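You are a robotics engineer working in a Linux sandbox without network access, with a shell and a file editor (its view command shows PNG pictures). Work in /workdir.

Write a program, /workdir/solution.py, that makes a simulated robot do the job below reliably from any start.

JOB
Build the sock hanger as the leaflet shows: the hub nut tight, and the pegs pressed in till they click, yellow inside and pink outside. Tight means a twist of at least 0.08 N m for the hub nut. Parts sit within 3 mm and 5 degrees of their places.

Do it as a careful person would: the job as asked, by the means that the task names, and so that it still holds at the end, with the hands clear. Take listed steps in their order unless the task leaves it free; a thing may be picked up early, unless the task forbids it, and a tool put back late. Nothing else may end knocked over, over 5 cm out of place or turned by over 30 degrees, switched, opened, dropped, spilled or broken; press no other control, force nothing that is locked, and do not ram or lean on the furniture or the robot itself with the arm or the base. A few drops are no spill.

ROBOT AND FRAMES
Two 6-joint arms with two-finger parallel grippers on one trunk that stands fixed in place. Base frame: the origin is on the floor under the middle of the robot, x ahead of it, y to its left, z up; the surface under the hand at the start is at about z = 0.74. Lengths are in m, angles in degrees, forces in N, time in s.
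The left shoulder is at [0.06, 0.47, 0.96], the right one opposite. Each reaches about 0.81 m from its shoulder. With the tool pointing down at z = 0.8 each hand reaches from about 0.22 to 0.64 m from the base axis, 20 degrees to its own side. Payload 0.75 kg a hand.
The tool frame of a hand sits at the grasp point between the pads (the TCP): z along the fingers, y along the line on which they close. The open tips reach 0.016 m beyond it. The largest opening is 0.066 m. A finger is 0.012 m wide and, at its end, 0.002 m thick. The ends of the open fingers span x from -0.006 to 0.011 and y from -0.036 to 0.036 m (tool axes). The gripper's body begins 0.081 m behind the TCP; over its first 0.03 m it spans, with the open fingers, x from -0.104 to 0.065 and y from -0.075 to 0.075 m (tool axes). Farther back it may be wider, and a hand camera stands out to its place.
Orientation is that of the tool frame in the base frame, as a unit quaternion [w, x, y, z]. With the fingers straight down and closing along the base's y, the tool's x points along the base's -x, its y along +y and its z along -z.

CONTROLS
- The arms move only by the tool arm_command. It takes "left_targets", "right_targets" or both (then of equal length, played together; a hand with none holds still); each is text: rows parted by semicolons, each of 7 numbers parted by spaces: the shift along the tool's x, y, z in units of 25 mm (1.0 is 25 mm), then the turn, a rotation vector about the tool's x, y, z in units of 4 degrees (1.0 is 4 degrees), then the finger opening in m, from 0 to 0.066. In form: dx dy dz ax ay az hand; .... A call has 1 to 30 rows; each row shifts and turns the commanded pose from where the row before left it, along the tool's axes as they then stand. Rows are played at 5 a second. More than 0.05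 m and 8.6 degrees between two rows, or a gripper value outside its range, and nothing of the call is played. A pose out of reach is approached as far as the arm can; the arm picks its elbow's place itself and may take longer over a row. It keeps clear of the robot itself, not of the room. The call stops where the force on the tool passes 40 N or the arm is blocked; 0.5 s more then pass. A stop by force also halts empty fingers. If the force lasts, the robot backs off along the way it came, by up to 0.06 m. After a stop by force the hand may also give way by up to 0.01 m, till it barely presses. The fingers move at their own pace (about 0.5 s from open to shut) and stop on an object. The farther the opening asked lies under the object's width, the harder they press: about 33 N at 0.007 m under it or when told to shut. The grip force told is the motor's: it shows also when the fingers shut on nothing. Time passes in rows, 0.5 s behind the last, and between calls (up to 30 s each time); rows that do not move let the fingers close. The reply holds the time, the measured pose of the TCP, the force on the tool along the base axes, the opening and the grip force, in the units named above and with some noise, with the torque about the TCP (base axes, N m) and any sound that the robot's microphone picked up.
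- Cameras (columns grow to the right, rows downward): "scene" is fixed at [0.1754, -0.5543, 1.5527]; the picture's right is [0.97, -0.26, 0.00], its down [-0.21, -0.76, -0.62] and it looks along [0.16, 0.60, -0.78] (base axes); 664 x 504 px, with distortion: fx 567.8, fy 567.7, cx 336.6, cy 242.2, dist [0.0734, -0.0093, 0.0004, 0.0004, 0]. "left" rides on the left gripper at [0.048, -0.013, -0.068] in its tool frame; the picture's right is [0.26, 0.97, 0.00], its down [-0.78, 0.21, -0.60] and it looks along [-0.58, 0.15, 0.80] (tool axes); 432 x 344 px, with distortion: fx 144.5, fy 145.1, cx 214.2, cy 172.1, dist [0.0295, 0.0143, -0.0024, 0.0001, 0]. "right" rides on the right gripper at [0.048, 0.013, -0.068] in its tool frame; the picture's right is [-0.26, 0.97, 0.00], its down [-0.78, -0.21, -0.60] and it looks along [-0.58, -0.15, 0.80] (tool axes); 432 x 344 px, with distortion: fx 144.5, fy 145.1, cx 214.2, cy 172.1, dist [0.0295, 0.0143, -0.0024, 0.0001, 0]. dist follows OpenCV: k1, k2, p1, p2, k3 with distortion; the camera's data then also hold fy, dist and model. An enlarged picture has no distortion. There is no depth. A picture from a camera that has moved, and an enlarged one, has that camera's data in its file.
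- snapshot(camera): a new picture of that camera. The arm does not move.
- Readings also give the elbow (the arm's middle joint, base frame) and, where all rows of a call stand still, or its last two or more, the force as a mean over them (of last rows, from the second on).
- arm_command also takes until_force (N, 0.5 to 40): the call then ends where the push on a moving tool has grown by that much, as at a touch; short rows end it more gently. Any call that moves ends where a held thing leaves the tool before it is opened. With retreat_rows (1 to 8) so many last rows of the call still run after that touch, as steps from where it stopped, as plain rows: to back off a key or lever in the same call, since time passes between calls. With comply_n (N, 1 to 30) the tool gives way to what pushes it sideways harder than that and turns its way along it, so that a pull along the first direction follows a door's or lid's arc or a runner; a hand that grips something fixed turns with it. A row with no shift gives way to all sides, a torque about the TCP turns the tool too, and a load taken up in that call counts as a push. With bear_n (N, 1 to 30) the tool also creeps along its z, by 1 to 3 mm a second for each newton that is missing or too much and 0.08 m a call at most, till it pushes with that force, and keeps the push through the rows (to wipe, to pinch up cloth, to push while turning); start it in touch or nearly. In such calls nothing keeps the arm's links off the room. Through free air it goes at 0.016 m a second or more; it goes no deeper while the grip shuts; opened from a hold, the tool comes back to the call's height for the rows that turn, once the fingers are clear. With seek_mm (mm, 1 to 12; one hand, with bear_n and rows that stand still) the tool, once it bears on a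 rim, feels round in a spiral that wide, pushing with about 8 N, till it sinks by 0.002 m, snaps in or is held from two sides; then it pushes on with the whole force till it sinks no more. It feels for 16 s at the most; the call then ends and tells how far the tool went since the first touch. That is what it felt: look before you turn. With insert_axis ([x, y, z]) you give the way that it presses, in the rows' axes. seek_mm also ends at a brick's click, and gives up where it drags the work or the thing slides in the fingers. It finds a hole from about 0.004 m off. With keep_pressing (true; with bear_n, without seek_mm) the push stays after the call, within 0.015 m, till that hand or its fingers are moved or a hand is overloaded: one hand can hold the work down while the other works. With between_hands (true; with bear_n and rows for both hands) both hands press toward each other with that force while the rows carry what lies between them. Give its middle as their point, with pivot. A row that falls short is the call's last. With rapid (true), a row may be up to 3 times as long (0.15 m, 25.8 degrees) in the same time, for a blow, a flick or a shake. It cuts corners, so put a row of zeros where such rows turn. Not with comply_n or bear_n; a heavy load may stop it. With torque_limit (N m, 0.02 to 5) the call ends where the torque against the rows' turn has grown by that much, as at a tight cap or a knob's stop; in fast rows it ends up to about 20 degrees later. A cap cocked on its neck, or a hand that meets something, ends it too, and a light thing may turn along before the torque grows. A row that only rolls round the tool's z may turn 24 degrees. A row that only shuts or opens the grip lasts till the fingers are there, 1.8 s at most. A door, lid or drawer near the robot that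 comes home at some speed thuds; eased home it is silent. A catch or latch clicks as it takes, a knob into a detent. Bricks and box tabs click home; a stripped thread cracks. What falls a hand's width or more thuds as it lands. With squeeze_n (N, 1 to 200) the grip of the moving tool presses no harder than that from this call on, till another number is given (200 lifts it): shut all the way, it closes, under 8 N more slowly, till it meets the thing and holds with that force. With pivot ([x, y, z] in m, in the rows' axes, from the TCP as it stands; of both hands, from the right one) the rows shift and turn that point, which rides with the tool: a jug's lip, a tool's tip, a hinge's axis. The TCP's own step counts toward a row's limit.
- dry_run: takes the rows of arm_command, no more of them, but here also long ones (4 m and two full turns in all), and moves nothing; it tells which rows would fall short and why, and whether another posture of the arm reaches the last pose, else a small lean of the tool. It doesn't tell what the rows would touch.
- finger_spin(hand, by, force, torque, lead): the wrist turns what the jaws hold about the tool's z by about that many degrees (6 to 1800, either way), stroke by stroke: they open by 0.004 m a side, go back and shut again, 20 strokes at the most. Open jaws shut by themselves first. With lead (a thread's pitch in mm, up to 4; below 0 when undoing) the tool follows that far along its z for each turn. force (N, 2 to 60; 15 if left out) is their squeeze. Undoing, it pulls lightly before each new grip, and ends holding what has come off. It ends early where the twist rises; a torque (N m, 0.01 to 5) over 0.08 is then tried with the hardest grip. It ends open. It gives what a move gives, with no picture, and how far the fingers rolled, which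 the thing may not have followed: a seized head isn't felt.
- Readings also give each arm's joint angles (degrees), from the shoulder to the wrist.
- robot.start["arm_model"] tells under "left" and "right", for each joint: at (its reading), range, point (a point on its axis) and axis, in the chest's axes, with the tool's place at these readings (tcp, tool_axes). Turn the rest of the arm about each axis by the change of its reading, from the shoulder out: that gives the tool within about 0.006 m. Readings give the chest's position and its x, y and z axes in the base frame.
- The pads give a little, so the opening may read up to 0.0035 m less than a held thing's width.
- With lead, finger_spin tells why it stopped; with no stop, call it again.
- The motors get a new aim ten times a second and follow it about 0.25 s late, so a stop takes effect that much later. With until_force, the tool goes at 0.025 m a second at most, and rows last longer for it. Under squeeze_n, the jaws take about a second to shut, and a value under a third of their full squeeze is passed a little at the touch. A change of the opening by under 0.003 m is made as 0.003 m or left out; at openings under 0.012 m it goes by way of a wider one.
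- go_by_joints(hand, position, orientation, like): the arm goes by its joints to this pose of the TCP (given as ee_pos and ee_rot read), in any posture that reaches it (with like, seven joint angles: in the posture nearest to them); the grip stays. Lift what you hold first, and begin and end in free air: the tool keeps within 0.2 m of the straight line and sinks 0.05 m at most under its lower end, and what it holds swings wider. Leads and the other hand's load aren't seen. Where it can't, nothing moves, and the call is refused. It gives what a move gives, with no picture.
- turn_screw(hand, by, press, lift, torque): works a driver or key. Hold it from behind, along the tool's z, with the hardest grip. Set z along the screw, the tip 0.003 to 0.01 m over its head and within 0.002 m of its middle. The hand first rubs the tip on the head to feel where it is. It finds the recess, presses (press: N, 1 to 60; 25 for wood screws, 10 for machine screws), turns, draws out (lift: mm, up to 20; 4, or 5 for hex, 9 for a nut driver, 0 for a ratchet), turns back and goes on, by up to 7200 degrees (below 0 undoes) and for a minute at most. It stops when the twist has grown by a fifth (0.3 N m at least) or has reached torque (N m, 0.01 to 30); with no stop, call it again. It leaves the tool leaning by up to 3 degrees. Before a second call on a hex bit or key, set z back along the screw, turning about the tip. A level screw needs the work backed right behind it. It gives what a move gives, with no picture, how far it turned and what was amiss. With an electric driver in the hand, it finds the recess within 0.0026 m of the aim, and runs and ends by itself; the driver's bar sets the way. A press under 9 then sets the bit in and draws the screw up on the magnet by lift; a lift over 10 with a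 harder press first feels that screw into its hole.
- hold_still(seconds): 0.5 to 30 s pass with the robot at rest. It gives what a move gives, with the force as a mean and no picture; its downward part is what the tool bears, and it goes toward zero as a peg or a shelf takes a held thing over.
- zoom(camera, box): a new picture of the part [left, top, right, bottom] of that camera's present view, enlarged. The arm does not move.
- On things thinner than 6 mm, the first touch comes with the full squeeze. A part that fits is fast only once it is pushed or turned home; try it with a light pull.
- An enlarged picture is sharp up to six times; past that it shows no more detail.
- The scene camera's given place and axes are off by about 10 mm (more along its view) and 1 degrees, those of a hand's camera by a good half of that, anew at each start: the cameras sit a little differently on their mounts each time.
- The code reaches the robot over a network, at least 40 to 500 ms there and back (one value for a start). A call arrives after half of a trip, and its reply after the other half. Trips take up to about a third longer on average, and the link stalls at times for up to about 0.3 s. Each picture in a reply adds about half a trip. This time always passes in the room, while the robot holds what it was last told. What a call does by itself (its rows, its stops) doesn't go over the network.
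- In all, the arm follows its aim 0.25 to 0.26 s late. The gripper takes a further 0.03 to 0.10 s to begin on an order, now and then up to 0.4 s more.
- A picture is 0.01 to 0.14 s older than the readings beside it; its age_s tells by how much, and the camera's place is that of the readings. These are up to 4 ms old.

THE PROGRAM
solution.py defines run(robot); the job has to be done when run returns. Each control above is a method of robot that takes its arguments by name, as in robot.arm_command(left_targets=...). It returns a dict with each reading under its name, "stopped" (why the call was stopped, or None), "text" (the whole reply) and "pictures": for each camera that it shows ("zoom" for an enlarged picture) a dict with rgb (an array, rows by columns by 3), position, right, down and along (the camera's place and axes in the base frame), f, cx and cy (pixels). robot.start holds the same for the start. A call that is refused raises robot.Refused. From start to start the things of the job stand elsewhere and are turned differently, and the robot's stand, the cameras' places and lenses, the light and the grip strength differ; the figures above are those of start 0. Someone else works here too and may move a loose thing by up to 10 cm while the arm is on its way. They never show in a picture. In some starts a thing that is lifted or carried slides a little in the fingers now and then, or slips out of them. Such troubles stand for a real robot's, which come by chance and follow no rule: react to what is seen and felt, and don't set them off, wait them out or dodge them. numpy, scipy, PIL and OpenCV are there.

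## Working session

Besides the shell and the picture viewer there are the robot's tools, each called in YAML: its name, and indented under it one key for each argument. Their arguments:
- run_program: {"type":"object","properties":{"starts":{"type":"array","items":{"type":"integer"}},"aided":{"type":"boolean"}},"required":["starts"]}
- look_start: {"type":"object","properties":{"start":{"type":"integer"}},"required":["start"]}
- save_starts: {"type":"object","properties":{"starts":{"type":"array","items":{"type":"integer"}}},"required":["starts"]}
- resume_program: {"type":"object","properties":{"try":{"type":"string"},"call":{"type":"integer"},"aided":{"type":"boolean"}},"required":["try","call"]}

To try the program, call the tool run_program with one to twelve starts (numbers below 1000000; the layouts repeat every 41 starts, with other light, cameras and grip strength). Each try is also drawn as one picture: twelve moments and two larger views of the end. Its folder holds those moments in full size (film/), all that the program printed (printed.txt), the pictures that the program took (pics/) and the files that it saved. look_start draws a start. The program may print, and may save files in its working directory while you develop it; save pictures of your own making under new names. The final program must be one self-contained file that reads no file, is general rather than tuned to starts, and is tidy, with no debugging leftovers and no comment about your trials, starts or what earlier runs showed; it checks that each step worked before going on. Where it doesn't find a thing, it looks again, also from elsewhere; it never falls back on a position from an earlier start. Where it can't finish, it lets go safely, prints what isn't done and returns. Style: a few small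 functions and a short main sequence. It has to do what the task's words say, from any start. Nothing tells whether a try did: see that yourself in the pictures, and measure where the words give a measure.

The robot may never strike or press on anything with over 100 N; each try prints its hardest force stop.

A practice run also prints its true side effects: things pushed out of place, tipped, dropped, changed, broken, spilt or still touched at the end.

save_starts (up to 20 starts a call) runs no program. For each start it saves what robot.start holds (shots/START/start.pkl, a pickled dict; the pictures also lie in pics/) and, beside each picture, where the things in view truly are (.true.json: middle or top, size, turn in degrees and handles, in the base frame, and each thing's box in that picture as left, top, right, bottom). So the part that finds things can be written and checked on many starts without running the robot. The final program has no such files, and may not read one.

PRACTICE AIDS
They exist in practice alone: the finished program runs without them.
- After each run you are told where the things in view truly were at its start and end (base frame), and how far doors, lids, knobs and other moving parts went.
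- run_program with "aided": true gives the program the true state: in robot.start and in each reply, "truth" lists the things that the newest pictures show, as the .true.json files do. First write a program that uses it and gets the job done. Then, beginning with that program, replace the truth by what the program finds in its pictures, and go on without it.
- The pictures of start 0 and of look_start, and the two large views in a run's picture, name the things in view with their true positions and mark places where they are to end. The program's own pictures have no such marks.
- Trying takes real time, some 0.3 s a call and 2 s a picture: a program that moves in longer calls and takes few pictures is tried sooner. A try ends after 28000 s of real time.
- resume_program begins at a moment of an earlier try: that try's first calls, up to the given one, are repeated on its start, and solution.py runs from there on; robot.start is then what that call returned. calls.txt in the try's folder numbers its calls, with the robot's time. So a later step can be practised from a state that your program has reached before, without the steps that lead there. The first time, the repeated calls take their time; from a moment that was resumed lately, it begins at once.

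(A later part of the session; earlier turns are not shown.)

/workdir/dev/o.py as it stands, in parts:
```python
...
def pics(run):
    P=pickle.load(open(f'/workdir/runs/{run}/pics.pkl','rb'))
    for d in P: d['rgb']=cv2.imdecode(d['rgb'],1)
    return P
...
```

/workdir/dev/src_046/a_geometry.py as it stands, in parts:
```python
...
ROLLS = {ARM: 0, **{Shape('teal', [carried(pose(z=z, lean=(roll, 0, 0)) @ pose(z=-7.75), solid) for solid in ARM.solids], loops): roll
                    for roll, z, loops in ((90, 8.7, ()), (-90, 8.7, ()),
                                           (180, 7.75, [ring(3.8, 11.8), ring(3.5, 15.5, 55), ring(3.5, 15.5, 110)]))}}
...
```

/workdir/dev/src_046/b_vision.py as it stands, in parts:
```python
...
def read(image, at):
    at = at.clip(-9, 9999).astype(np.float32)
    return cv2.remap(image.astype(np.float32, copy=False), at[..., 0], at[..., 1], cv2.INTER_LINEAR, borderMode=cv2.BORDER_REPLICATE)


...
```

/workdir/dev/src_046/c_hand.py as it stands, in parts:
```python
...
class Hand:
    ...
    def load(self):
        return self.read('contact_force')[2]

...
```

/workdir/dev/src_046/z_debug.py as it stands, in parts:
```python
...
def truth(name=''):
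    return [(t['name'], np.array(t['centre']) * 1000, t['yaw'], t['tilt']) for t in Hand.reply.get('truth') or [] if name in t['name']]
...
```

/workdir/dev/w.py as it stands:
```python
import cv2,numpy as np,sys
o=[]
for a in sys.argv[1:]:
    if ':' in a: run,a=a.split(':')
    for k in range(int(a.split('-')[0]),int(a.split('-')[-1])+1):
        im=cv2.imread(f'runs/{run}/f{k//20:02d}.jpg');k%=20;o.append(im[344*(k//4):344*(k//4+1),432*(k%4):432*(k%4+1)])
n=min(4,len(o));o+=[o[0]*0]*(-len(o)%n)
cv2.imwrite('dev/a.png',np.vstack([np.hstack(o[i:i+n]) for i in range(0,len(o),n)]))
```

View /workdir/dev/a.png

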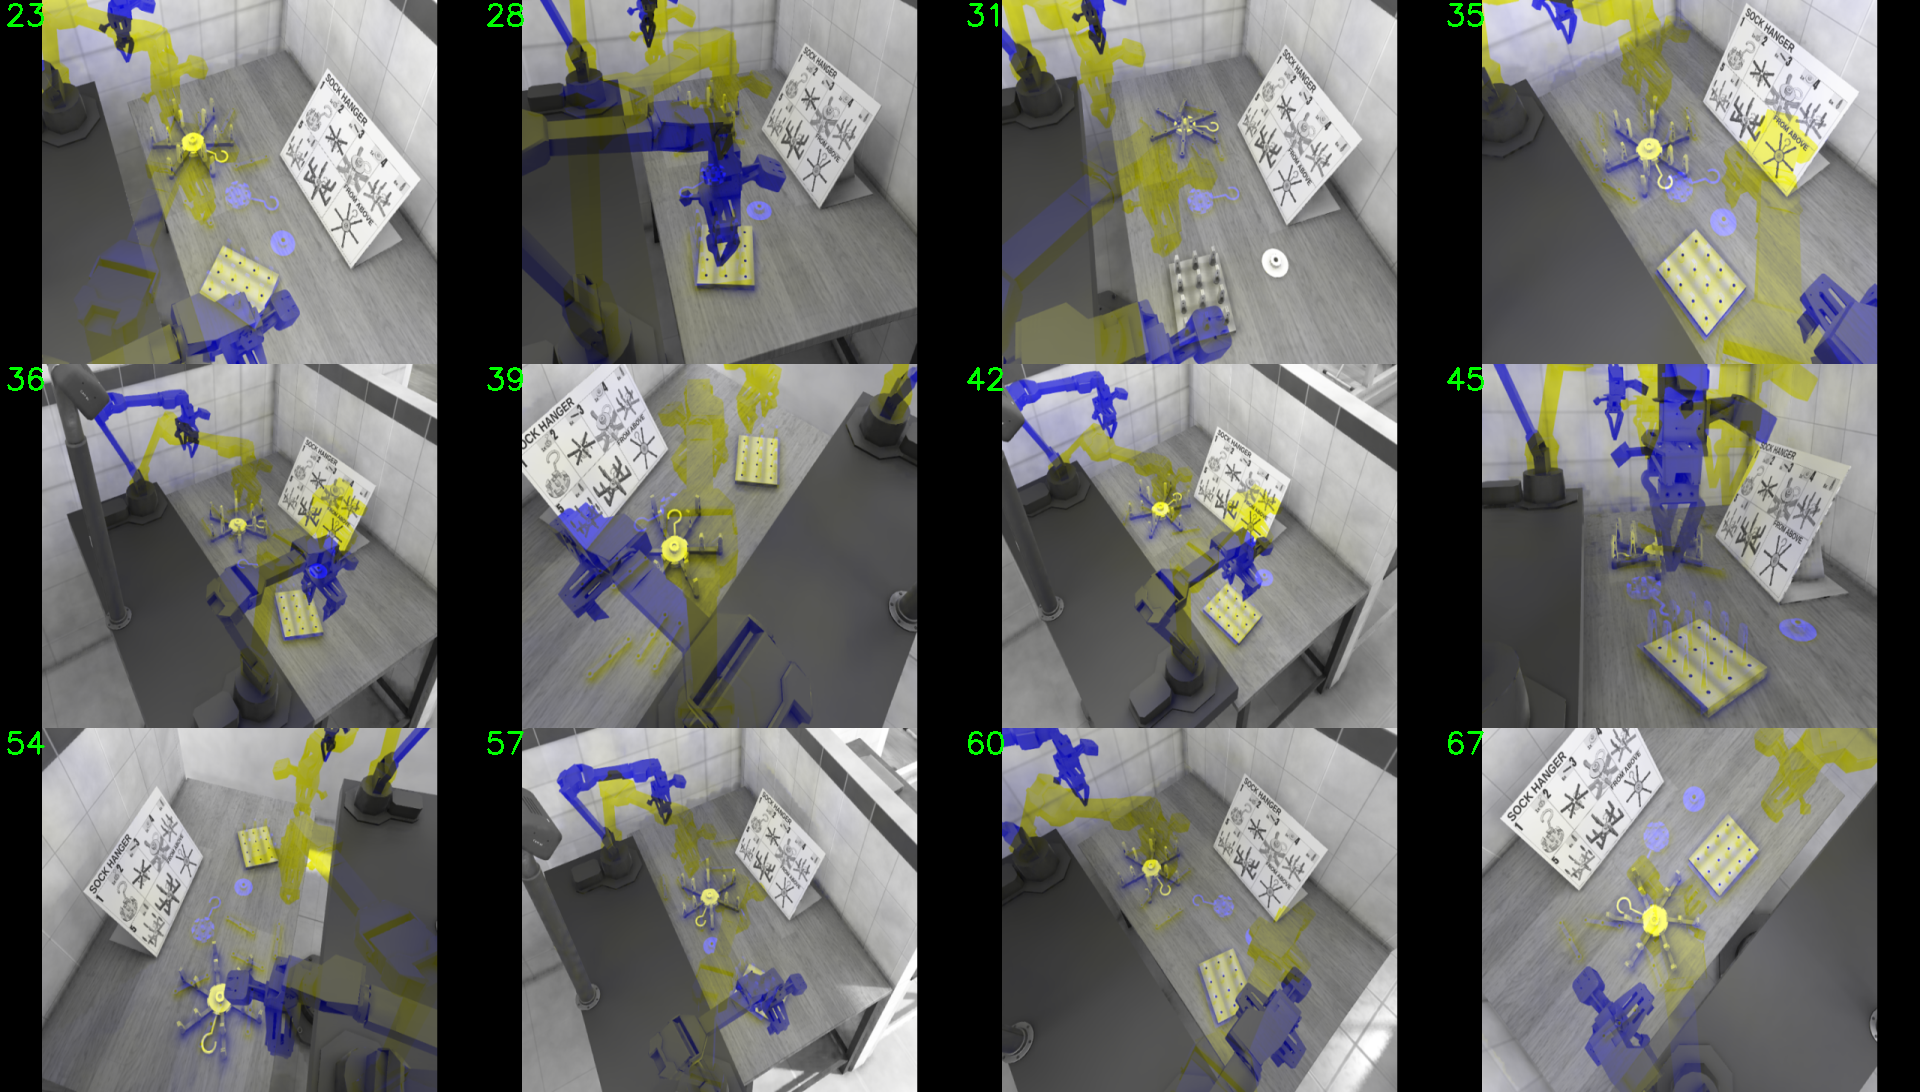

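```bash
cd /workdir; for s in 23 28 35 36 39 42 45 54 57 60 67; do echo $s $(grep "screw" runs/048_start$s/log.txt | awk '{print $4, $NF}' | tr '\n' ' '); grep -A2 "screw" runs/048_start$s/log.txt | grep "inspect hub" | tail -2 | awk '{print "     ", $0}' | cut -c1-110; done; sed -n 1,130p runs/048_start31/log.txt | cut -c1-190
```

```text
23 True 4.0 True 10.0 True 12.0 True 14.000000000000002 True 13.0 True 9.0 True 10.0 False -12.0
       inspect hub f247 t1085 [526.7 204. ] True q0.81 left [534.3 204.2 739.9] -104 [-9.9 14.  14.3 13.9  6.6
       inspect hub f252 t1125 [532.5 200.7] True q0.78 left [540.2 198.2 739.4] -168 [14.4 14.5 14.4 14.4 14.5
28 True 6.0 True 6.0 True 8.0 True 7.000000000000001 True 4.0 True 3.0 True 11.0 False -13.0
       inspect hub f238 t996 [415.2  92.9] True q0.88 left [421.1  91.9 740.1] -171 [  2.9  13.8 -12.9  -1.2  
       inspect hub f243 t1035 [417.9  88.3] True q0.87 left [422.   85.5 738.8] 155 [6.2 6.2 6.2 6.  6.4 6.3]
35 True 2.0 True 1.0 True 2.0 True -2.0 True 2.0 True 2.0 True 3.0 False -9.0
       inspect hub f255 t1020 [363.6 209.1] True q0.75 left [364.9 204.4 741.6] -106 [ 13.3  -3.2  13.4  10.  
       inspect hub f260 t1059 [366.6 204. ] True q0.70 left [368.6 197.9 741. ] -145 [5.  4.6 5.  5.4 4.9 5.3]
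36 True 8.0 True 7.000000000000001 True 9.0 True 8.0 True 7.000000000000001 True 11.0 True 9.0 False -12.0
       inspect hub f215 t1181 [412.   89.6] True q0.83 left [414.1  81.5 740.1] 168 [ 13.7  -6.5  14.2 -12.1  
       inspect hub f220 t1227 [417.1  83.5] True q0.80 left [417.7  73.1 738.8] 131 [8.1 8.2 8.2 8.3 8.4 8.3]
39 True 7.000000000000001 True 8.0 True 9.0 True 4.0 True 8.0 True 6.0 True 10.0 False -9.0
       inspect hub f267 t1057 [457.8 147.6] True q0.80 left [465.1 145.3 740.9] -105 [13.9 14.1 -4.2 14.4  4.6
       inspect hub f272 t1094 [463.7 142.1] True q0.86 left [470.5 139.9 740.5] -129 [4.6 5.2 6.  5.7 6.7 6.4]
42 True 6.0 True 5.0 True 9.0 True 6.0 True 3.0 True 4.0 True 0.0 False -12.0
       inspect hub f226 t1036 [335.3 108.6] True q0.84 left [336.2 105.5 741.8] -14 [14.3 -2.5 14.6 -6.1 14.1 
       inspect hub f231 t1078 [337.9 104.9] True q0.86 left [338.6 100.9 740.9] -69 [5.3 5.6 5.5 5.5 5.5 5.3]
45 True 7.000000000000001 True 10.0 True 9.0 True 6.0 True 10.0 True 14.000000000000002 True 7.000000000000001 False -10.0
       inspect hub f248 t1010 [371.1  41.8] True q0.80 left [373.9  38.1 739.4] -61 [-9.5 14.1  1.5 13.6 13.8 
       inspect hub f253 t1047 [372.9  36.7] True q0.84 left [374.6  30.9 738.8] -92 [5.3 4.1 5.2 4.6 4.1 4.5]
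54 True 6.0 True 8.0 True 8.0 True 9.0 True 7.000000000000001 True 5.0 True 6.0 False -13.0
       inspect hub f238 t1057 [498.  285.8] True q0.83 left [501.4 277.7 741.7] -37 [-13.7  -1.8  13.7  -1.8  
       inspect hub f243 t1098 [504.5 282.9] True q0.84 left [506.6 275.3 740.8] -45 [-5.8  6.1  7.9  6.8  7.8 
57 True 9.0 True 6.0 True 5.0 True 7.000000000000001 True 5.0 True 5.0 True 7.000000000000001 False -16.0
       inspect hub f227 t945 [485.7 172.7] True q0.86 left [491.8 173.9 739.8] -108 [ 13.6  -5.5  13.8 -14.1  
       inspect hub f232 t985 [490.5 169.2] True q0.85 left [499.1 170.6 739.3] -109 [  6.5  -9.    7.3 -14.2  
60 True 11.0 True 13.0 True 6.0 True 14.000000000000002 True 22.0 True 13.0 True 4.0 False -14.000000000000002
       inspect hub f247 t1319 [416.7 267.6] True q0.80 left [420.1 266.5 740.2] -167 [13.9 13.4 -8.5 -2.2 13.5
       inspect hub f252 t1363 [420.4 265.7] True q0.79 left [423.5 265.6 739.9] -164 [  7.1   7.3 -14.3  -8.6 
67 True 9.0 True 16.0 True 10.0 True 8.0 True 9.0 True 4.0 True 7.000000000000001 False -14.000000000000002 False -12.0
       inspect hub f233 t1210 [458.7 475.9] True q0.88 left [462.4 477.1 738.9] 36 [8.8 9.1 9.1 8.9 9.4 9.5]
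       inspect hub f238 t1251 [463.2 474.7] True q0.83 left [466.2 477.3 738.5] -11 [8.2 8.  8.6 8.6 8.2 8.5]
fingers left [ 0.3  0.7 -2.6 -0.1 -0.2  0.4] f2
fingers right [ 1.2  0.5 -2.9 -0.2 -0.8 -0.3] f4
 inspect hub f7 t61 [510.   0.] True q0.84 left [514.4  12.6 742. ] -4 
 inspect peg board f9 t72 [ 465. -215.] True q0.90 right [ 433.3 -242.4  740.1] -9 
 inspect nut f11 t109 [ 640. -220.] True q0.76 right [ 666.9 -232.3  741.1] 3 
tilts [array([1.7, 0.4, 0. ]), array([-1. ,  0.8,  0. ])]
== seat_arm call 75 t109
  hover f14 t137 left hub q0.87 lean 24 stretch 563 off [-1.  -1.5  2. ]
  take f14 t144 left hub [515.9  14.4 742.6] q0.87 gap 10.4 lean 24 [-0.3 -1.4 -0.6]
  set_down f14 t151 [ 0.9 -2.8  0.9  0.  -0.4 -0.5] F9
  put f14 t157 [555. 340. 742.] -20 height 48
 inspect hub f17 t164 [555. 340.] True q0.75 left [552.9 332.9 741.2] -21 
 inspect arm f27 t182 [476.5 342.8] True q0.93 left [487.5 361.2 740.8] -94 (0, array([0., 0.]), 0)
  hover f29 t196 left arm q0.79 lean 0 stretch 446 off [-0.6  0.1  0.4]
  take f29 t203 left arm [491.5 417.4 738.5] q0.79 gap 10.9 lean 0 [-0.6  0.1  0.4]
  compare f32 t212 [-4.1  5.2 65.9] q0.89 0.75 F1 [-1.1  2.8  1. ]
  compare f34 t218 [-1.6 -7.1 27.5] q0.91 0.78 F2 [-1.1  2.9  1. ]
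  compare f36 t222 [-0.4 -0.2  6.2] q0.85 0.78 F2 [-1.2  2.9  1.2]
  compare f38 t225 [-0.2  0.4 -0.9] q0.88 0.78 F4 [-1.2  2.4  1.1]
 inspect hub f41 t242 [554.5 335.1] True q0.86 left [553.  332.5 740.9] -21 [0.7]
  leave f41 t242 q0.86 part 0.96 teal False [ 0.  -0.   0.   0.   0.   0.7]
== seat_arm call 166 t242
 inspect arm f51 t259 [617.  397.9] True q0.92 left [630.  397.9 740.5] -35 (0, array([0., 0.]), 0)
  hover f53 t272 left arm q0.89 lean 0 stretch 565 off [-0.1 -0.1  1.3]
  take f53 t280 left arm [585.1 430.2 740.1] q0.89 gap 10.9 lean 0 [-0.3 -0.1 -0.9]
   >> 283.8 ['stopped in row 16 (left hand): the held thing left the tool; the commanded pose is now the measured one']
a part slipped out of the fingers; trying again
== seat_arm call 197 t285
 inspect hub f56 t292 [553.  332.5] True q0.81 left [553.3 332.  741.2] -21 [0.]
 inspect arm f66 t310 [571.5 409.3] False q0.43 
 inspect arm f76 t317 [459.4 253.8] True q0.93 left [448.8 218.5 740.4] -125 (0, array([0., 0.]), 0)
  hover f78 t332 left arm q0.75 lean 0 stretch 470 off [-0.8  0.7 -0.3]
  take f78 t340 left arm [481.  264.4 738.4] q0.75 gap 10.9 lean 0 [-1.6  1.7  0.3]
  compare f81 t348 [ -1.3 -10.6  69.5] q0.85 0.69 F0 [-1.7  3.4  1.1]
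  compare f83 t354 [ 4.1  3.8 23.5] q0.86 0.76 F2 [-1.8  3.3  1.4]
  compare f85 t358 [ 0.1 -0.3  8.3] q0.87 0.76 F1 [-1.8  3.6  1.7]
  compare f87 t362 [-0.6  0.2 -0.3] q0.88 0.75 F6 [-1.7  2.9  0.8]
  compare f89 t364 [-0.5  0.1 -0.3] q0.89 0.74 F8 [-1.7  2.8  0.7]
 inspect hub f92 t378 [551.1 334.3] True q0.82 left [550.6 331.8 740.7] -21 [-2.3 -0.1]
  leave f92 t378 q0.82 part 0.88 teal False [ 0.   0.   0.   0.   0.  -0.1]
== seat_arm call 265 t378
 inspect arm f102 t396 [569.3 408.2] False q0.31 
 inspect arm f112 t402 [429.1 339.9] True q0.94 left [420.6 363.5 740.8] 119 (0, array([0., 0.]), 0)
  hover f114 t418 left arm q0.85 lean 0 stretch 398 off [0.1 0.5 0.2]
  take f114 t426 left arm [447.8 316.4 739.1] q0.85 gap 10.9 lean 0 [ 0.2  0.7 -0. ]
  compare f117 t438 [-2.3  2.7 68.5] q0.81 0.70 F1 [0.6 2.3 0.5]
  compare f119 t443 [-4.5  1.8 24.9] q0.84 0.75 F2 [0.6 0.8 0.1]
  compare f121 t448 [-0.4 -0.1  6.8] q0.94 0.73 F1 [0.4 2.  0.9]
  compare f123 t451 [-0.2  0.  -0.6] q0.92 0.71 F5 [0.4 1.7 0.7]
 inspect hub f126 t469 [551.1 333.6] True q0.81 left [551.7 331.9 740.2] -20 [-2.8 -0.8 -0.7]
  leave f126 t469 q0.81 part 0.88 teal False [ 0.  -0.   0.   0.   0.  -0.7]
== seat_arm call 326 t469
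 inspect arm f136 t487 [569.8 408.1] False q0.58 
 inspect arm f146 t494 [557.  198.9] True q0.93 left [568.6 174.5 739.9] -75 (0, array([0., 0.]), 0)
   plan None calls 0 cpu 0.0 [554.1 227.5] (25, 999)
  hover f148 t508 left arm q0.85 lean 8 stretch 552 off [-0.7  0.6  0.8]
   >> 514.8 ['stopped in row 3 (left hand): the held thing left the tool; the commanded pose is now the measured one']
a part slipped out of the fingers; trying again
== seat_arm call 359 t515
 inspect hub f151 t523 [551.7 331.9] True q0.81 left [551.9 332.3 740.1] -20 [-2.8 -0.9 -0.7]
 inspect arm f161 t540 [570.4 410.2] False q0.56 
 inspect arm f171 t547 [571.3 211.9] True q0.92 left [577.4 185.1 739.8] -84 (0, array([0., 0.]), 0)
   plan None calls 0 cpu 0.0 [571.8 239.8] (25, 999)
  hover f173 t561 left arm q0.85 lean 8 stretch 557 off [-0.5  2.1 -2.1]
  take f173 t568 left arm [572. 240. 740.] q0.85 gap 10.9 lean 8 [-0.3  2.4  2.9]
  set_down f173 t576 [ 1.6 -0.3 -4.3 -0.1 -0.4 -0.1] F9
  put f173 t584 [447.4 232.5 739.8] -30 height 48
 inspect arm f183 t588 [495. 205.] True q0.86 left [498.8 202.4 739.9] -30 (0, array([0., 0.]), 0)
  hover f185 t602 left arm q0.88 lean 0 stretch 504 off [-2.3 -0.5  1.9]
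  take f185 t610 left arm [451.2 229.7 740.2] q0.88 gap 10.9 lean 0 [-1.6 -0.5 -0.6]
  compare f189 t616 [ 4.6  2.8 65.6] q0.69 0.71 F0 [-1.8  1.1  2.3]
  compare f191 t621 [-4.9  4.7 27.3] q0.85 0.79 F1 [-2.1  0.9  3.8]
  compare f193 t626 [-0.4 -0.7  6.1] q0.88 0.79 F1 [-2.4  1.8  4.1]
  compare f195 t629 [ 0.1 -0.3 -0.2] q0.88 0.77 F5 [-2.3  1.7  4. ]
 inspect hub f198 t646 [551.3 332.5] True q0.81 left [550.6 331.5 740.8] -20 [-3.1 -0.2 -0.5  0.4]
  leave f198 t646 q0.81 part 0.84 teal False [ 0.  -0.   0.   0.   0.   0.4]
== seat_arm call 452 t646
 inspect arm f208 t664 [569.7 409.3] True q0.60 left [563.3 404.7 746.7] 63 (180, array([-6. ,  0.9]), 0)
the arm is not where it was; trying again
== seat_arm call 474 t675
 inspect hub f213 t684 [550.6 331.5] True q0.81 left [550.8 331.3 740.8] -20 [-3.1 -0.2 -0.6  0.3]
 inspect arm f223 t702 [569.3 408.2] False q0.57 
 inspect arm f233 t709 [645.9 222.5] True q0.92 left [647.9 203.3 740.6] -97 (0, array([0., 0.]), 0)
   plan None calls 0 cpu 0.0 [654.3 257.9] (25, 999)
  hover f235 t725 left arm q0.94 lean 24 stretch 560 off [0.1 0.9 0.6]
  take f235 t733 left arm [654.4 259.5 741.9] q0.94 gap 11.2 lean 24 [-0.2 -0.9 -0.9]
  set_down f235 t740 [ 0.8 -0.9  3.7  0.  -0.1 -0.1] F8
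  put f235 t746 [490.  125.  740.6] 180 height 48
 inspect arm f245 t753 [435. 125.] True q0.96 left [430.2 117.7 740.8] -180 (0, array([0., 0.]), 0)
  hover f247 t769 left arm q0.80 lean 0 stretch 525 off [ 0.3  1.1 -0.8]
  take f247 t777 left arm [485.4 117.7 738. ] q0.80 gap 10.9 lean 0 [-0.1  1.1  1.2]
  compare f250 t785 [ 6.1 -8.2 70.1] q0.80 0.83 F1 [-0.2  4.6  1.1]
  compare f252 t790 [ 1.2  5.9 25.5] q0.87 0.88 F2 [-0.5  4.5  1.9]
  compare f254 t795 [0.  0.1 6.8] q0.88 0.86 F1 [-0.3  4.9  2.3]
  compare f256 t798 [ 0.5 -0.   0.2] q0.87 0.84 F4 [-0.4  4.7  1.9]
 inspect hub f259 t813 [551.6 332.1] True q0.81 left [550.5 330.2 740.4] -19 [-4.  -0.9 -1.8 -0.9 -0.4]
  leave f259 t813 q0.81 part 0.84 teal False [ 0.  -0.   0.   0.   0.  -0.4]
== seat_arm call 564 t813
 inspect arm f269 t831 [567.7 409.2] False q0.54 
 inspect arm f289 t843 [589. 458.] False q0.41 
 inspect arm f299 t880 [570.1 412.2] False q0.57 
 inspect arm f321 t893 [638.5 279.4] False q0.37 
 inspect arm f341 t905 [590.4 461.1] False q0.58 
 inspect arm f344 t909 [703.8 376.8] False q0.80 
 inspect arm f365 t921 [643.3 375. ] False q0.42 
 inspect arm f375 t955 [568.6 411.2] False q0.59 
 inspect arm f378 t959 [658.  287.3] False q0.50 
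 inspect arm f398 t971 [589. 457.] False q0.58 
 inspect arm f401 t976 [715.1 352.9] False q0.80 
 inspect arm f404 t980 [710.1 390.5] False q0.79 
 inspect arm f407 t984 [670. 235.] False q0.41 
no loose arm is to be seen; trying again
== seat_arm call 693 t984
 inspect hub f410 t993 [550.5 330.2] True q0.82 left [550.4 330.  740.5] -19 [-4.  -0.8 -1.8 -0.9 -0.4]
 inspect arm f420 t1012 [567.2 409.9] False q0.57 
 inspect arm f440 t1024 [586.9 458.8] False q0.58 
 inspect arm f450 t1061 [570.  411.5] False q0.57 
 inspect arm f472 t1074 [638.  280.6] False q0.57 
 inspect arm f492 t1086 [590.3 458.4] False q0.58 
 inspect arm f495 t1090 [703.1 377.2] False q0.81 
 inspect arm f516 t1102 [645. 375.] False q0.39 
 inspect arm f526 t1136 [568.5 410.6] False q0.54 
 inspect arm f529 t1140 [657.5 284.8] False q0.52 
 inspect arm f549 t1152 [587.7 457. ] False q0.59 
 inspect arm f552 t1157 [711.4 385. ] False q0.80 
 inspect arm f555 t1161 [716.6 326.6] False q0.79 
 inspect arm f558 t1165 [670. 235.] False q0.42 
no loose arm is to be seen; trying again
== seat_arm call 828 t1165
 inspect hub f561 t1174 [550.4 330. ] True q0.82 left [550.4 330.1 740.7] -19 [-3.9 -0.9 -1.8 -0.9 -0.4]
```

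```bash
cd /workdir; sed -n 250,280p runs/048_start54/log.txt | cut -c1-200; sed -n 10,22p runs/048_start39/log.txt | cut -c1-200;  sed -n 84,100p runs/048_start39/log.txt | cut -c1-200;  sed -n 155,175p runs/048_start39/log.txt | cut -c1-200
```

```text
   >> 2317.2 ['heard: snap']
 inspect hub f415 t2342 [403.2  54.6] True q0.88 right [405.2  50.1 747.2] 48 [-5.1 -5.9  4.4  0.3  0.1  0.4]
  leave f415 t2342 q0.88 part 0.91 pink True [-0.  -0.  -0.   0.  -0.1 -0.5]
== set_peg call 1554 t2342
  hover f417 t2359 right peg board q0.77 lean 7 stretch 537 off [-1.1 -0.8 -0.1]
  take f417 t2366 right peg board [ 574.9 -244.1  761.5] q0.77 gap 10.9 lean 7 [-1.8 -0.4  0.8]
   tilt right f418 [2.5 0.4] [-2.1  1.1]
  compare f421 t2377 [-9.2  7.8 64.5] q0.71 0.78 F1 [ 0.9 -3.3  1.2]
  compare f423 t2383 [ 1.1 -0.7 23.7] q0.87 0.88 F2 [ 0.2 -1.8  1.3]
   >> 2390.6 ['heard: snap']
 inspect hub f426 t2414 [403.   55.3] True q0.88 right [403.5  49.5 747.4] 49 [-5.7 -6.8  3.8 -0.6 -2.5 -1.9]
  leave f426 t2414 q0.88 part 0.95 pink True [ 0.  -0.   0.   0.1 -0.   0.4]
== align_arms call 1595 t2414
 inspect hub f429 t2433 [403.5  49.5] True q0.87 left [403.9  38.6 742.5] 41 [-5.8 -6.7  3.8 -0.8 -2.5 -1.7]
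  hover f431 t2451 left hub q0.74 lean 0 stretch 558 off [-0.4 -0.3  1. ]
  take f431 t2458 left hub [409.7  43.4 758.8] q0.74 gap 29.4 lean 0 [ 0.3  0.6 -0.3]
  set_down f431 t2463 [-4.8  1.1 10.4 -0.3  1.4 -0.5] F0
  put f431 t2470 [470. 380. 763.] 144 height 14
 inspect hub f434 t2482 [470. 380.] True q0.87 left [471.2 369.7 740.9] 80 [-5.5 -5.1  3.4 -0.3 -3.  -2. ]
the hub is not where it was; trying again
== align_arms call 1633 t2487
 inspect hub f438 t2502 [471.2 369.7] True q0.88 left [472.6 369.9 741.2] 80 [-5.5 -5.   3.3 -0.4 -2.9 -2. ]
Not finished: the hub is not where it was.
 inspect hub f442 t2527 [472.6 369.9] True q0.88 left [471.9 369.6 740.9] 80 [-5.6 -5.   3.5 -0.3 -2.9 -2. ]
  hover f444 t2545 left hub q0.72 lean 0 stretch 429 off [-0.2 -0.7 -0.6]
 inspect hub f447 t2610 [473.1 375.9] True q0.88 left [471.4 370.6 740.9] 84 [-11.4 -11.5  -2.   -6.1  -8.8  -8.4]
PROBE undo 1:-19 3:-19 5:-19 7:-19 9:-22 11:-20 13:-21 15:-18 17:-20 19:-20 21:-20 23:-17 25:-20 27:-17 29:-14 31:-8 34:-11 35:-11 37:-15 39:-8 42:-6 44:-6 45:-15 48:-6 hanger turned 4
cpu 401 frames 447 pictures 308
  take f17 t142 left hub [489.4 103.2 740.7] q0.87 gap 10.1 lean 0 [ 1.1 -0.3  1.9]
  set_down f17 t152 [ 1.1  0.9 -2.   0.1 -0.2 -0.2] F14
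  put f17 t159 [435. 175. 741.] -90 height 48
 inspect hub f20 t164 [435. 175.] True q0.85 left [440.7 174.7 741.3] -91 
 inspect arm f30 t179 [343.1 164.2] True q0.89 left [342.7 163.4 740.3] 104 (0, array([0., 0.]), 0)
  hover f32 t193 left arm q0.91 lean 0 stretch 436 off [ 0.3 -0.6 -0. ]
   >> 200.6 ['stopped in row 3 (left hand): the held thing left the tool; the commanded pose is now the measured one']
a part slipped out of the fingers; trying again
== seat_arm call 151 t201
 inspect hub f35 t209 [440.7 174.7] True q0.84 left [441.  174.9 741. ] -91 
 inspect arm f45 t223 [446.4 308.4] True q0.93 left [454.6 334.4 740.7] -96 (0, array([0., 0.]), 0)
  hover f47 t237 left arm q0.81 lean 0 stretch 425 off [ 1.9  0.8 -1.5]
  take f47 t244 left arm [462.7 386.6 739.8] q0.81 gap 10.7 lean 0 [2.  1.1 1.6]
  leave f206 t659 q0.84 part 0.92 teal False [ 0.  -0.   0.   0.   0.  -0.6]
== start_nut call 522 t659
 inspect nut f208 t668 [ 544.4 -139.7] True q0.77 right [ 544.3 -139.6  742.9] -4 
   plan None calls 0 cpu 0.0 [ 544.3 -139.6] (25, 999)
  hover f210 t683 right nut q0.92 lean 8 stretch 559 off [-0.2  0.3  0.9]
   >> 689.2 ['stopped in row 3 (right hand): the held thing left the tool; the commanded pose is now the measured one']
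a part slipped out of the fingers; trying again
== start_nut call 542 t689
 inspect hub f213 t704 [440.4 172.7] True q0.84 left [440.5 172.6 740.1] -89 [-1.1 -1.1 -2.6 -2.8 -1.7 -0.6]
 inspect nut f215 t714 [ 547.5 -141.6] True q0.76 right [ 545.7 -144.   743.3] -4 
   plan None calls 0 cpu 0.0 [ 545.7 -144. ] (25, 999)
  hover f217 t727 right nut q0.79 lean 8 stretch 564 off [-1.1 -0.5  1. ]
  take f217 t734 right nut [ 547.8 -145.9  742. ] q0.79 gap 29.9 lean 8 [-0.1 -0.9 -0.1]
  set_down f217 t742 [ 0.5 -1.   0.5 -0.  -0.2 -0. ] F9
  put f217 t747 [280.   10.  743.3] 30 height 115
 inspect nut f219 t758 [280.  10.] True q0.86 left [279.9  11.  738.3] 29 
  hover f221 t768 left nut q0.92 lean 0 stretch 512 off [ 2.2  0.6 -0.8]
 inspect hub f303 t1298 [359.   63.2] True q0.87 right [357.5  61.7 742.1] -129 [ 2.  11.5  3.1  8.2  3.4  6.4]
  leave f303 t1298 q0.87 part 0.91 yellow True [ 0.   0.  -0.  -0.2  0.3  0.4]
== set_peg call 931 t1298
   plan None calls 0 cpu 0.1 [ 349.2 -191. ] (20, 20)
   plan None calls 0 cpu 0.1 [ 349.2 -191. ] (999, 0)
 inspect hub f306 t1320 [357.5  61.7] True q0.85 left [362.1  63.1 740.7] -129 [ 1.2 10.8  3.   7.8  2.8  5.7]
  hover f308 t1334 left hub q0.75 lean 0 stretch 513 off [0.1 0.7 1.1]
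   >> 1340.6 ['stopped in row 4 (left hand): the held thing left the tool; the commanded pose is now the measured one']
a part slipped out of the fingers; trying again
== set_peg call 988 t1341
 inspect hub f311 t1349 [358.8  59.3] True q0.87 left [361.1  60.4 740.8] -128 [ 0.9 10.3  0.8  7.5  0.3  4.2]
 inspect peg board f313 t1359 [ 361.  -210.7] True q0.91 right [ 358.6 -207.1  741.2] -148 
   plan None calls 0 cpu 0.1 [ 346.4 -187.6] (20, 20)
   plan None calls 0 cpu 0.1 [ 346.4 -187.6] (999, 0)
   plan right calls 9 cpu 0.2 [ 346.4 -187.6]
   plan right calls 9 cpu 0.2 [ 346.4 -187.6]
   plan right calls 9 cpu 0.2 [ 346.4 -187.6]
  hover f315 t1389 left hub q0.79 lean 0 stretch 513 off [-0.5 -0.5  0.5]
  take f315 t1396 left hub [358.3  57.1 755.9] q0.79 gap 29.3 lean 0 [-0.8 -0.  -0.1]
  set_down f315 t1400 [ 2.6 -0.4  8.6  0.4 -1.1 -0.3] F-2
  put f315 t1406 [355.   70.  756.4] -79 height 14
```

```bash
cd /workdir; python dev/w.py 048_start31:53-55 65 135 207-210 257-258 268 048_start54:433-437
```

```text
(no output)
```

View /workdir/dev/a.png

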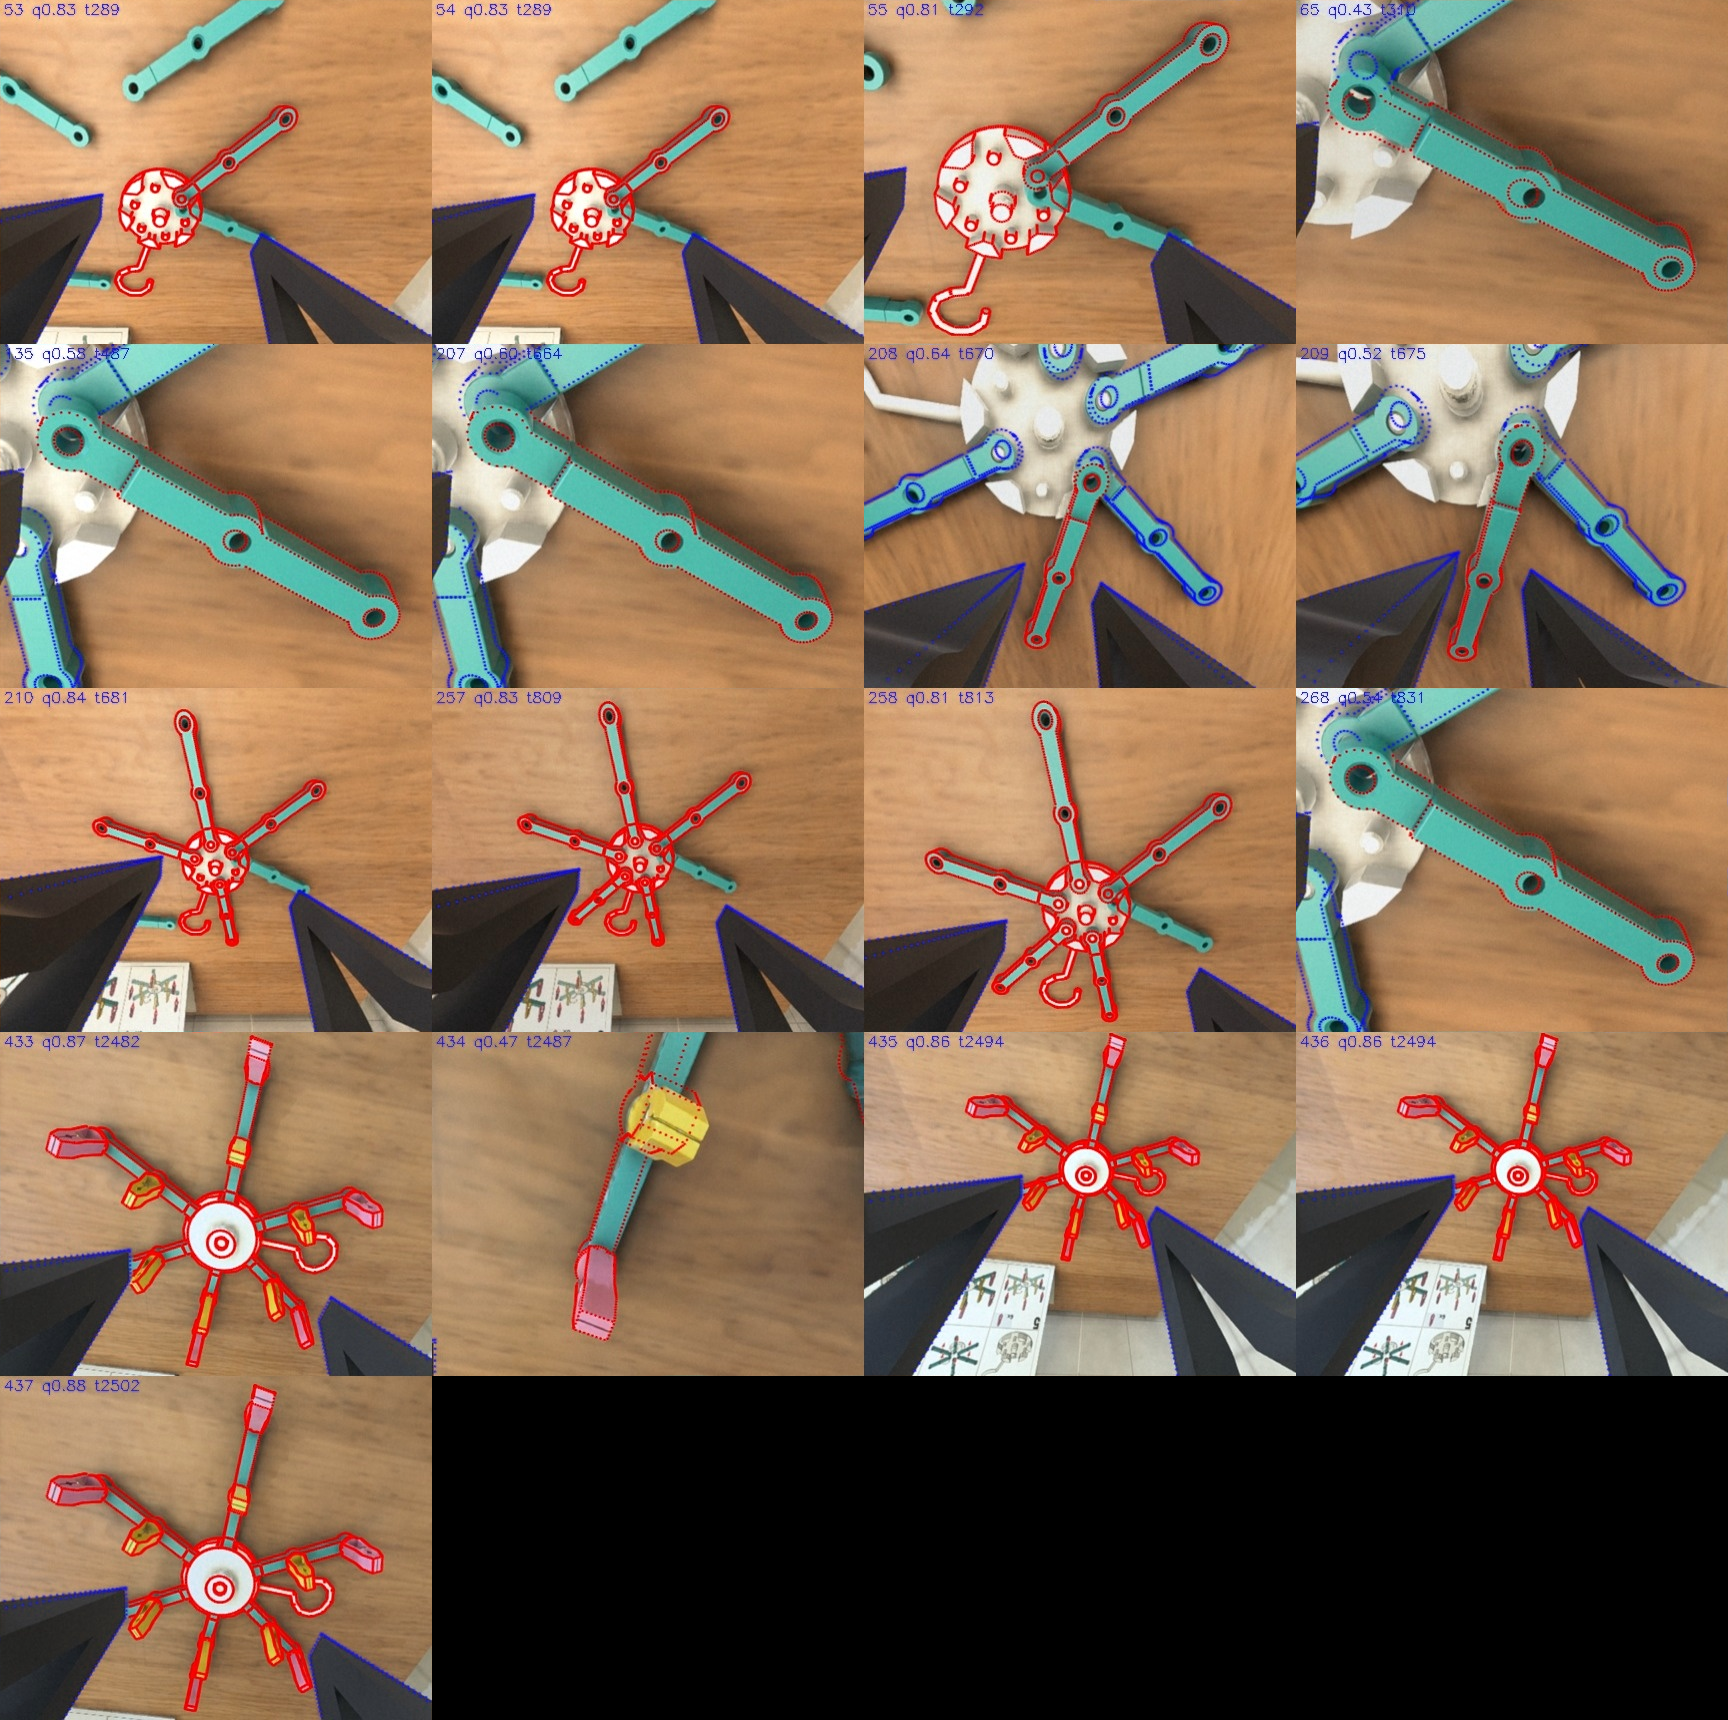

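```bash
cd /workdir; cat > dev/t4.py <<'E'
exec(open('/workdir/dev/o.py').read())
P=pics('048_start31')
print([t for t in pickle.load(open('runs/048_start31/truth.pkl','rb')) if 'arm' in t['name']][2])
sel=[d for d in P if 55<=d['frame']<=66 or 198<=d['frame']<=209 or 259<=d['frame']<=269]
print([(d['frame'],round(d['clock'])) for d in sel])
back=[s for s,r in ROLLS.items() if r==180][0]
o=[]
for d in sel:
    if d['frame'] in (199,208,209,260): o.append(cv2.resize(d['rgb'],(864,688)))
    
cv2.imwrite('dev/a.png',np.vstack([np.hstack(o[:2]),np.hstack(o[2:4])])[:,:,::-1])
E
python dev/t4.py
```

```text
{'name': 'hanger arm', 'centre': [0.562, 0.407, 0.758], 'size': [0.127, 0.018, 0.016], 'yaw': 61.0, 'tilt': 169, 'foot_top_z': [0.739, 0.778]}
[(55, 292), (56, 297), (56, 300), (56, 304), (56, 308), (57, 310), (66, 315), (198, 650), (198, 654), (198, 657), (198, 662), (199, 664), (208, 670), (209, 675), (259, 818), (259, 821), (259, 824), (259, 829), (260, 831), (269, 835)]
```

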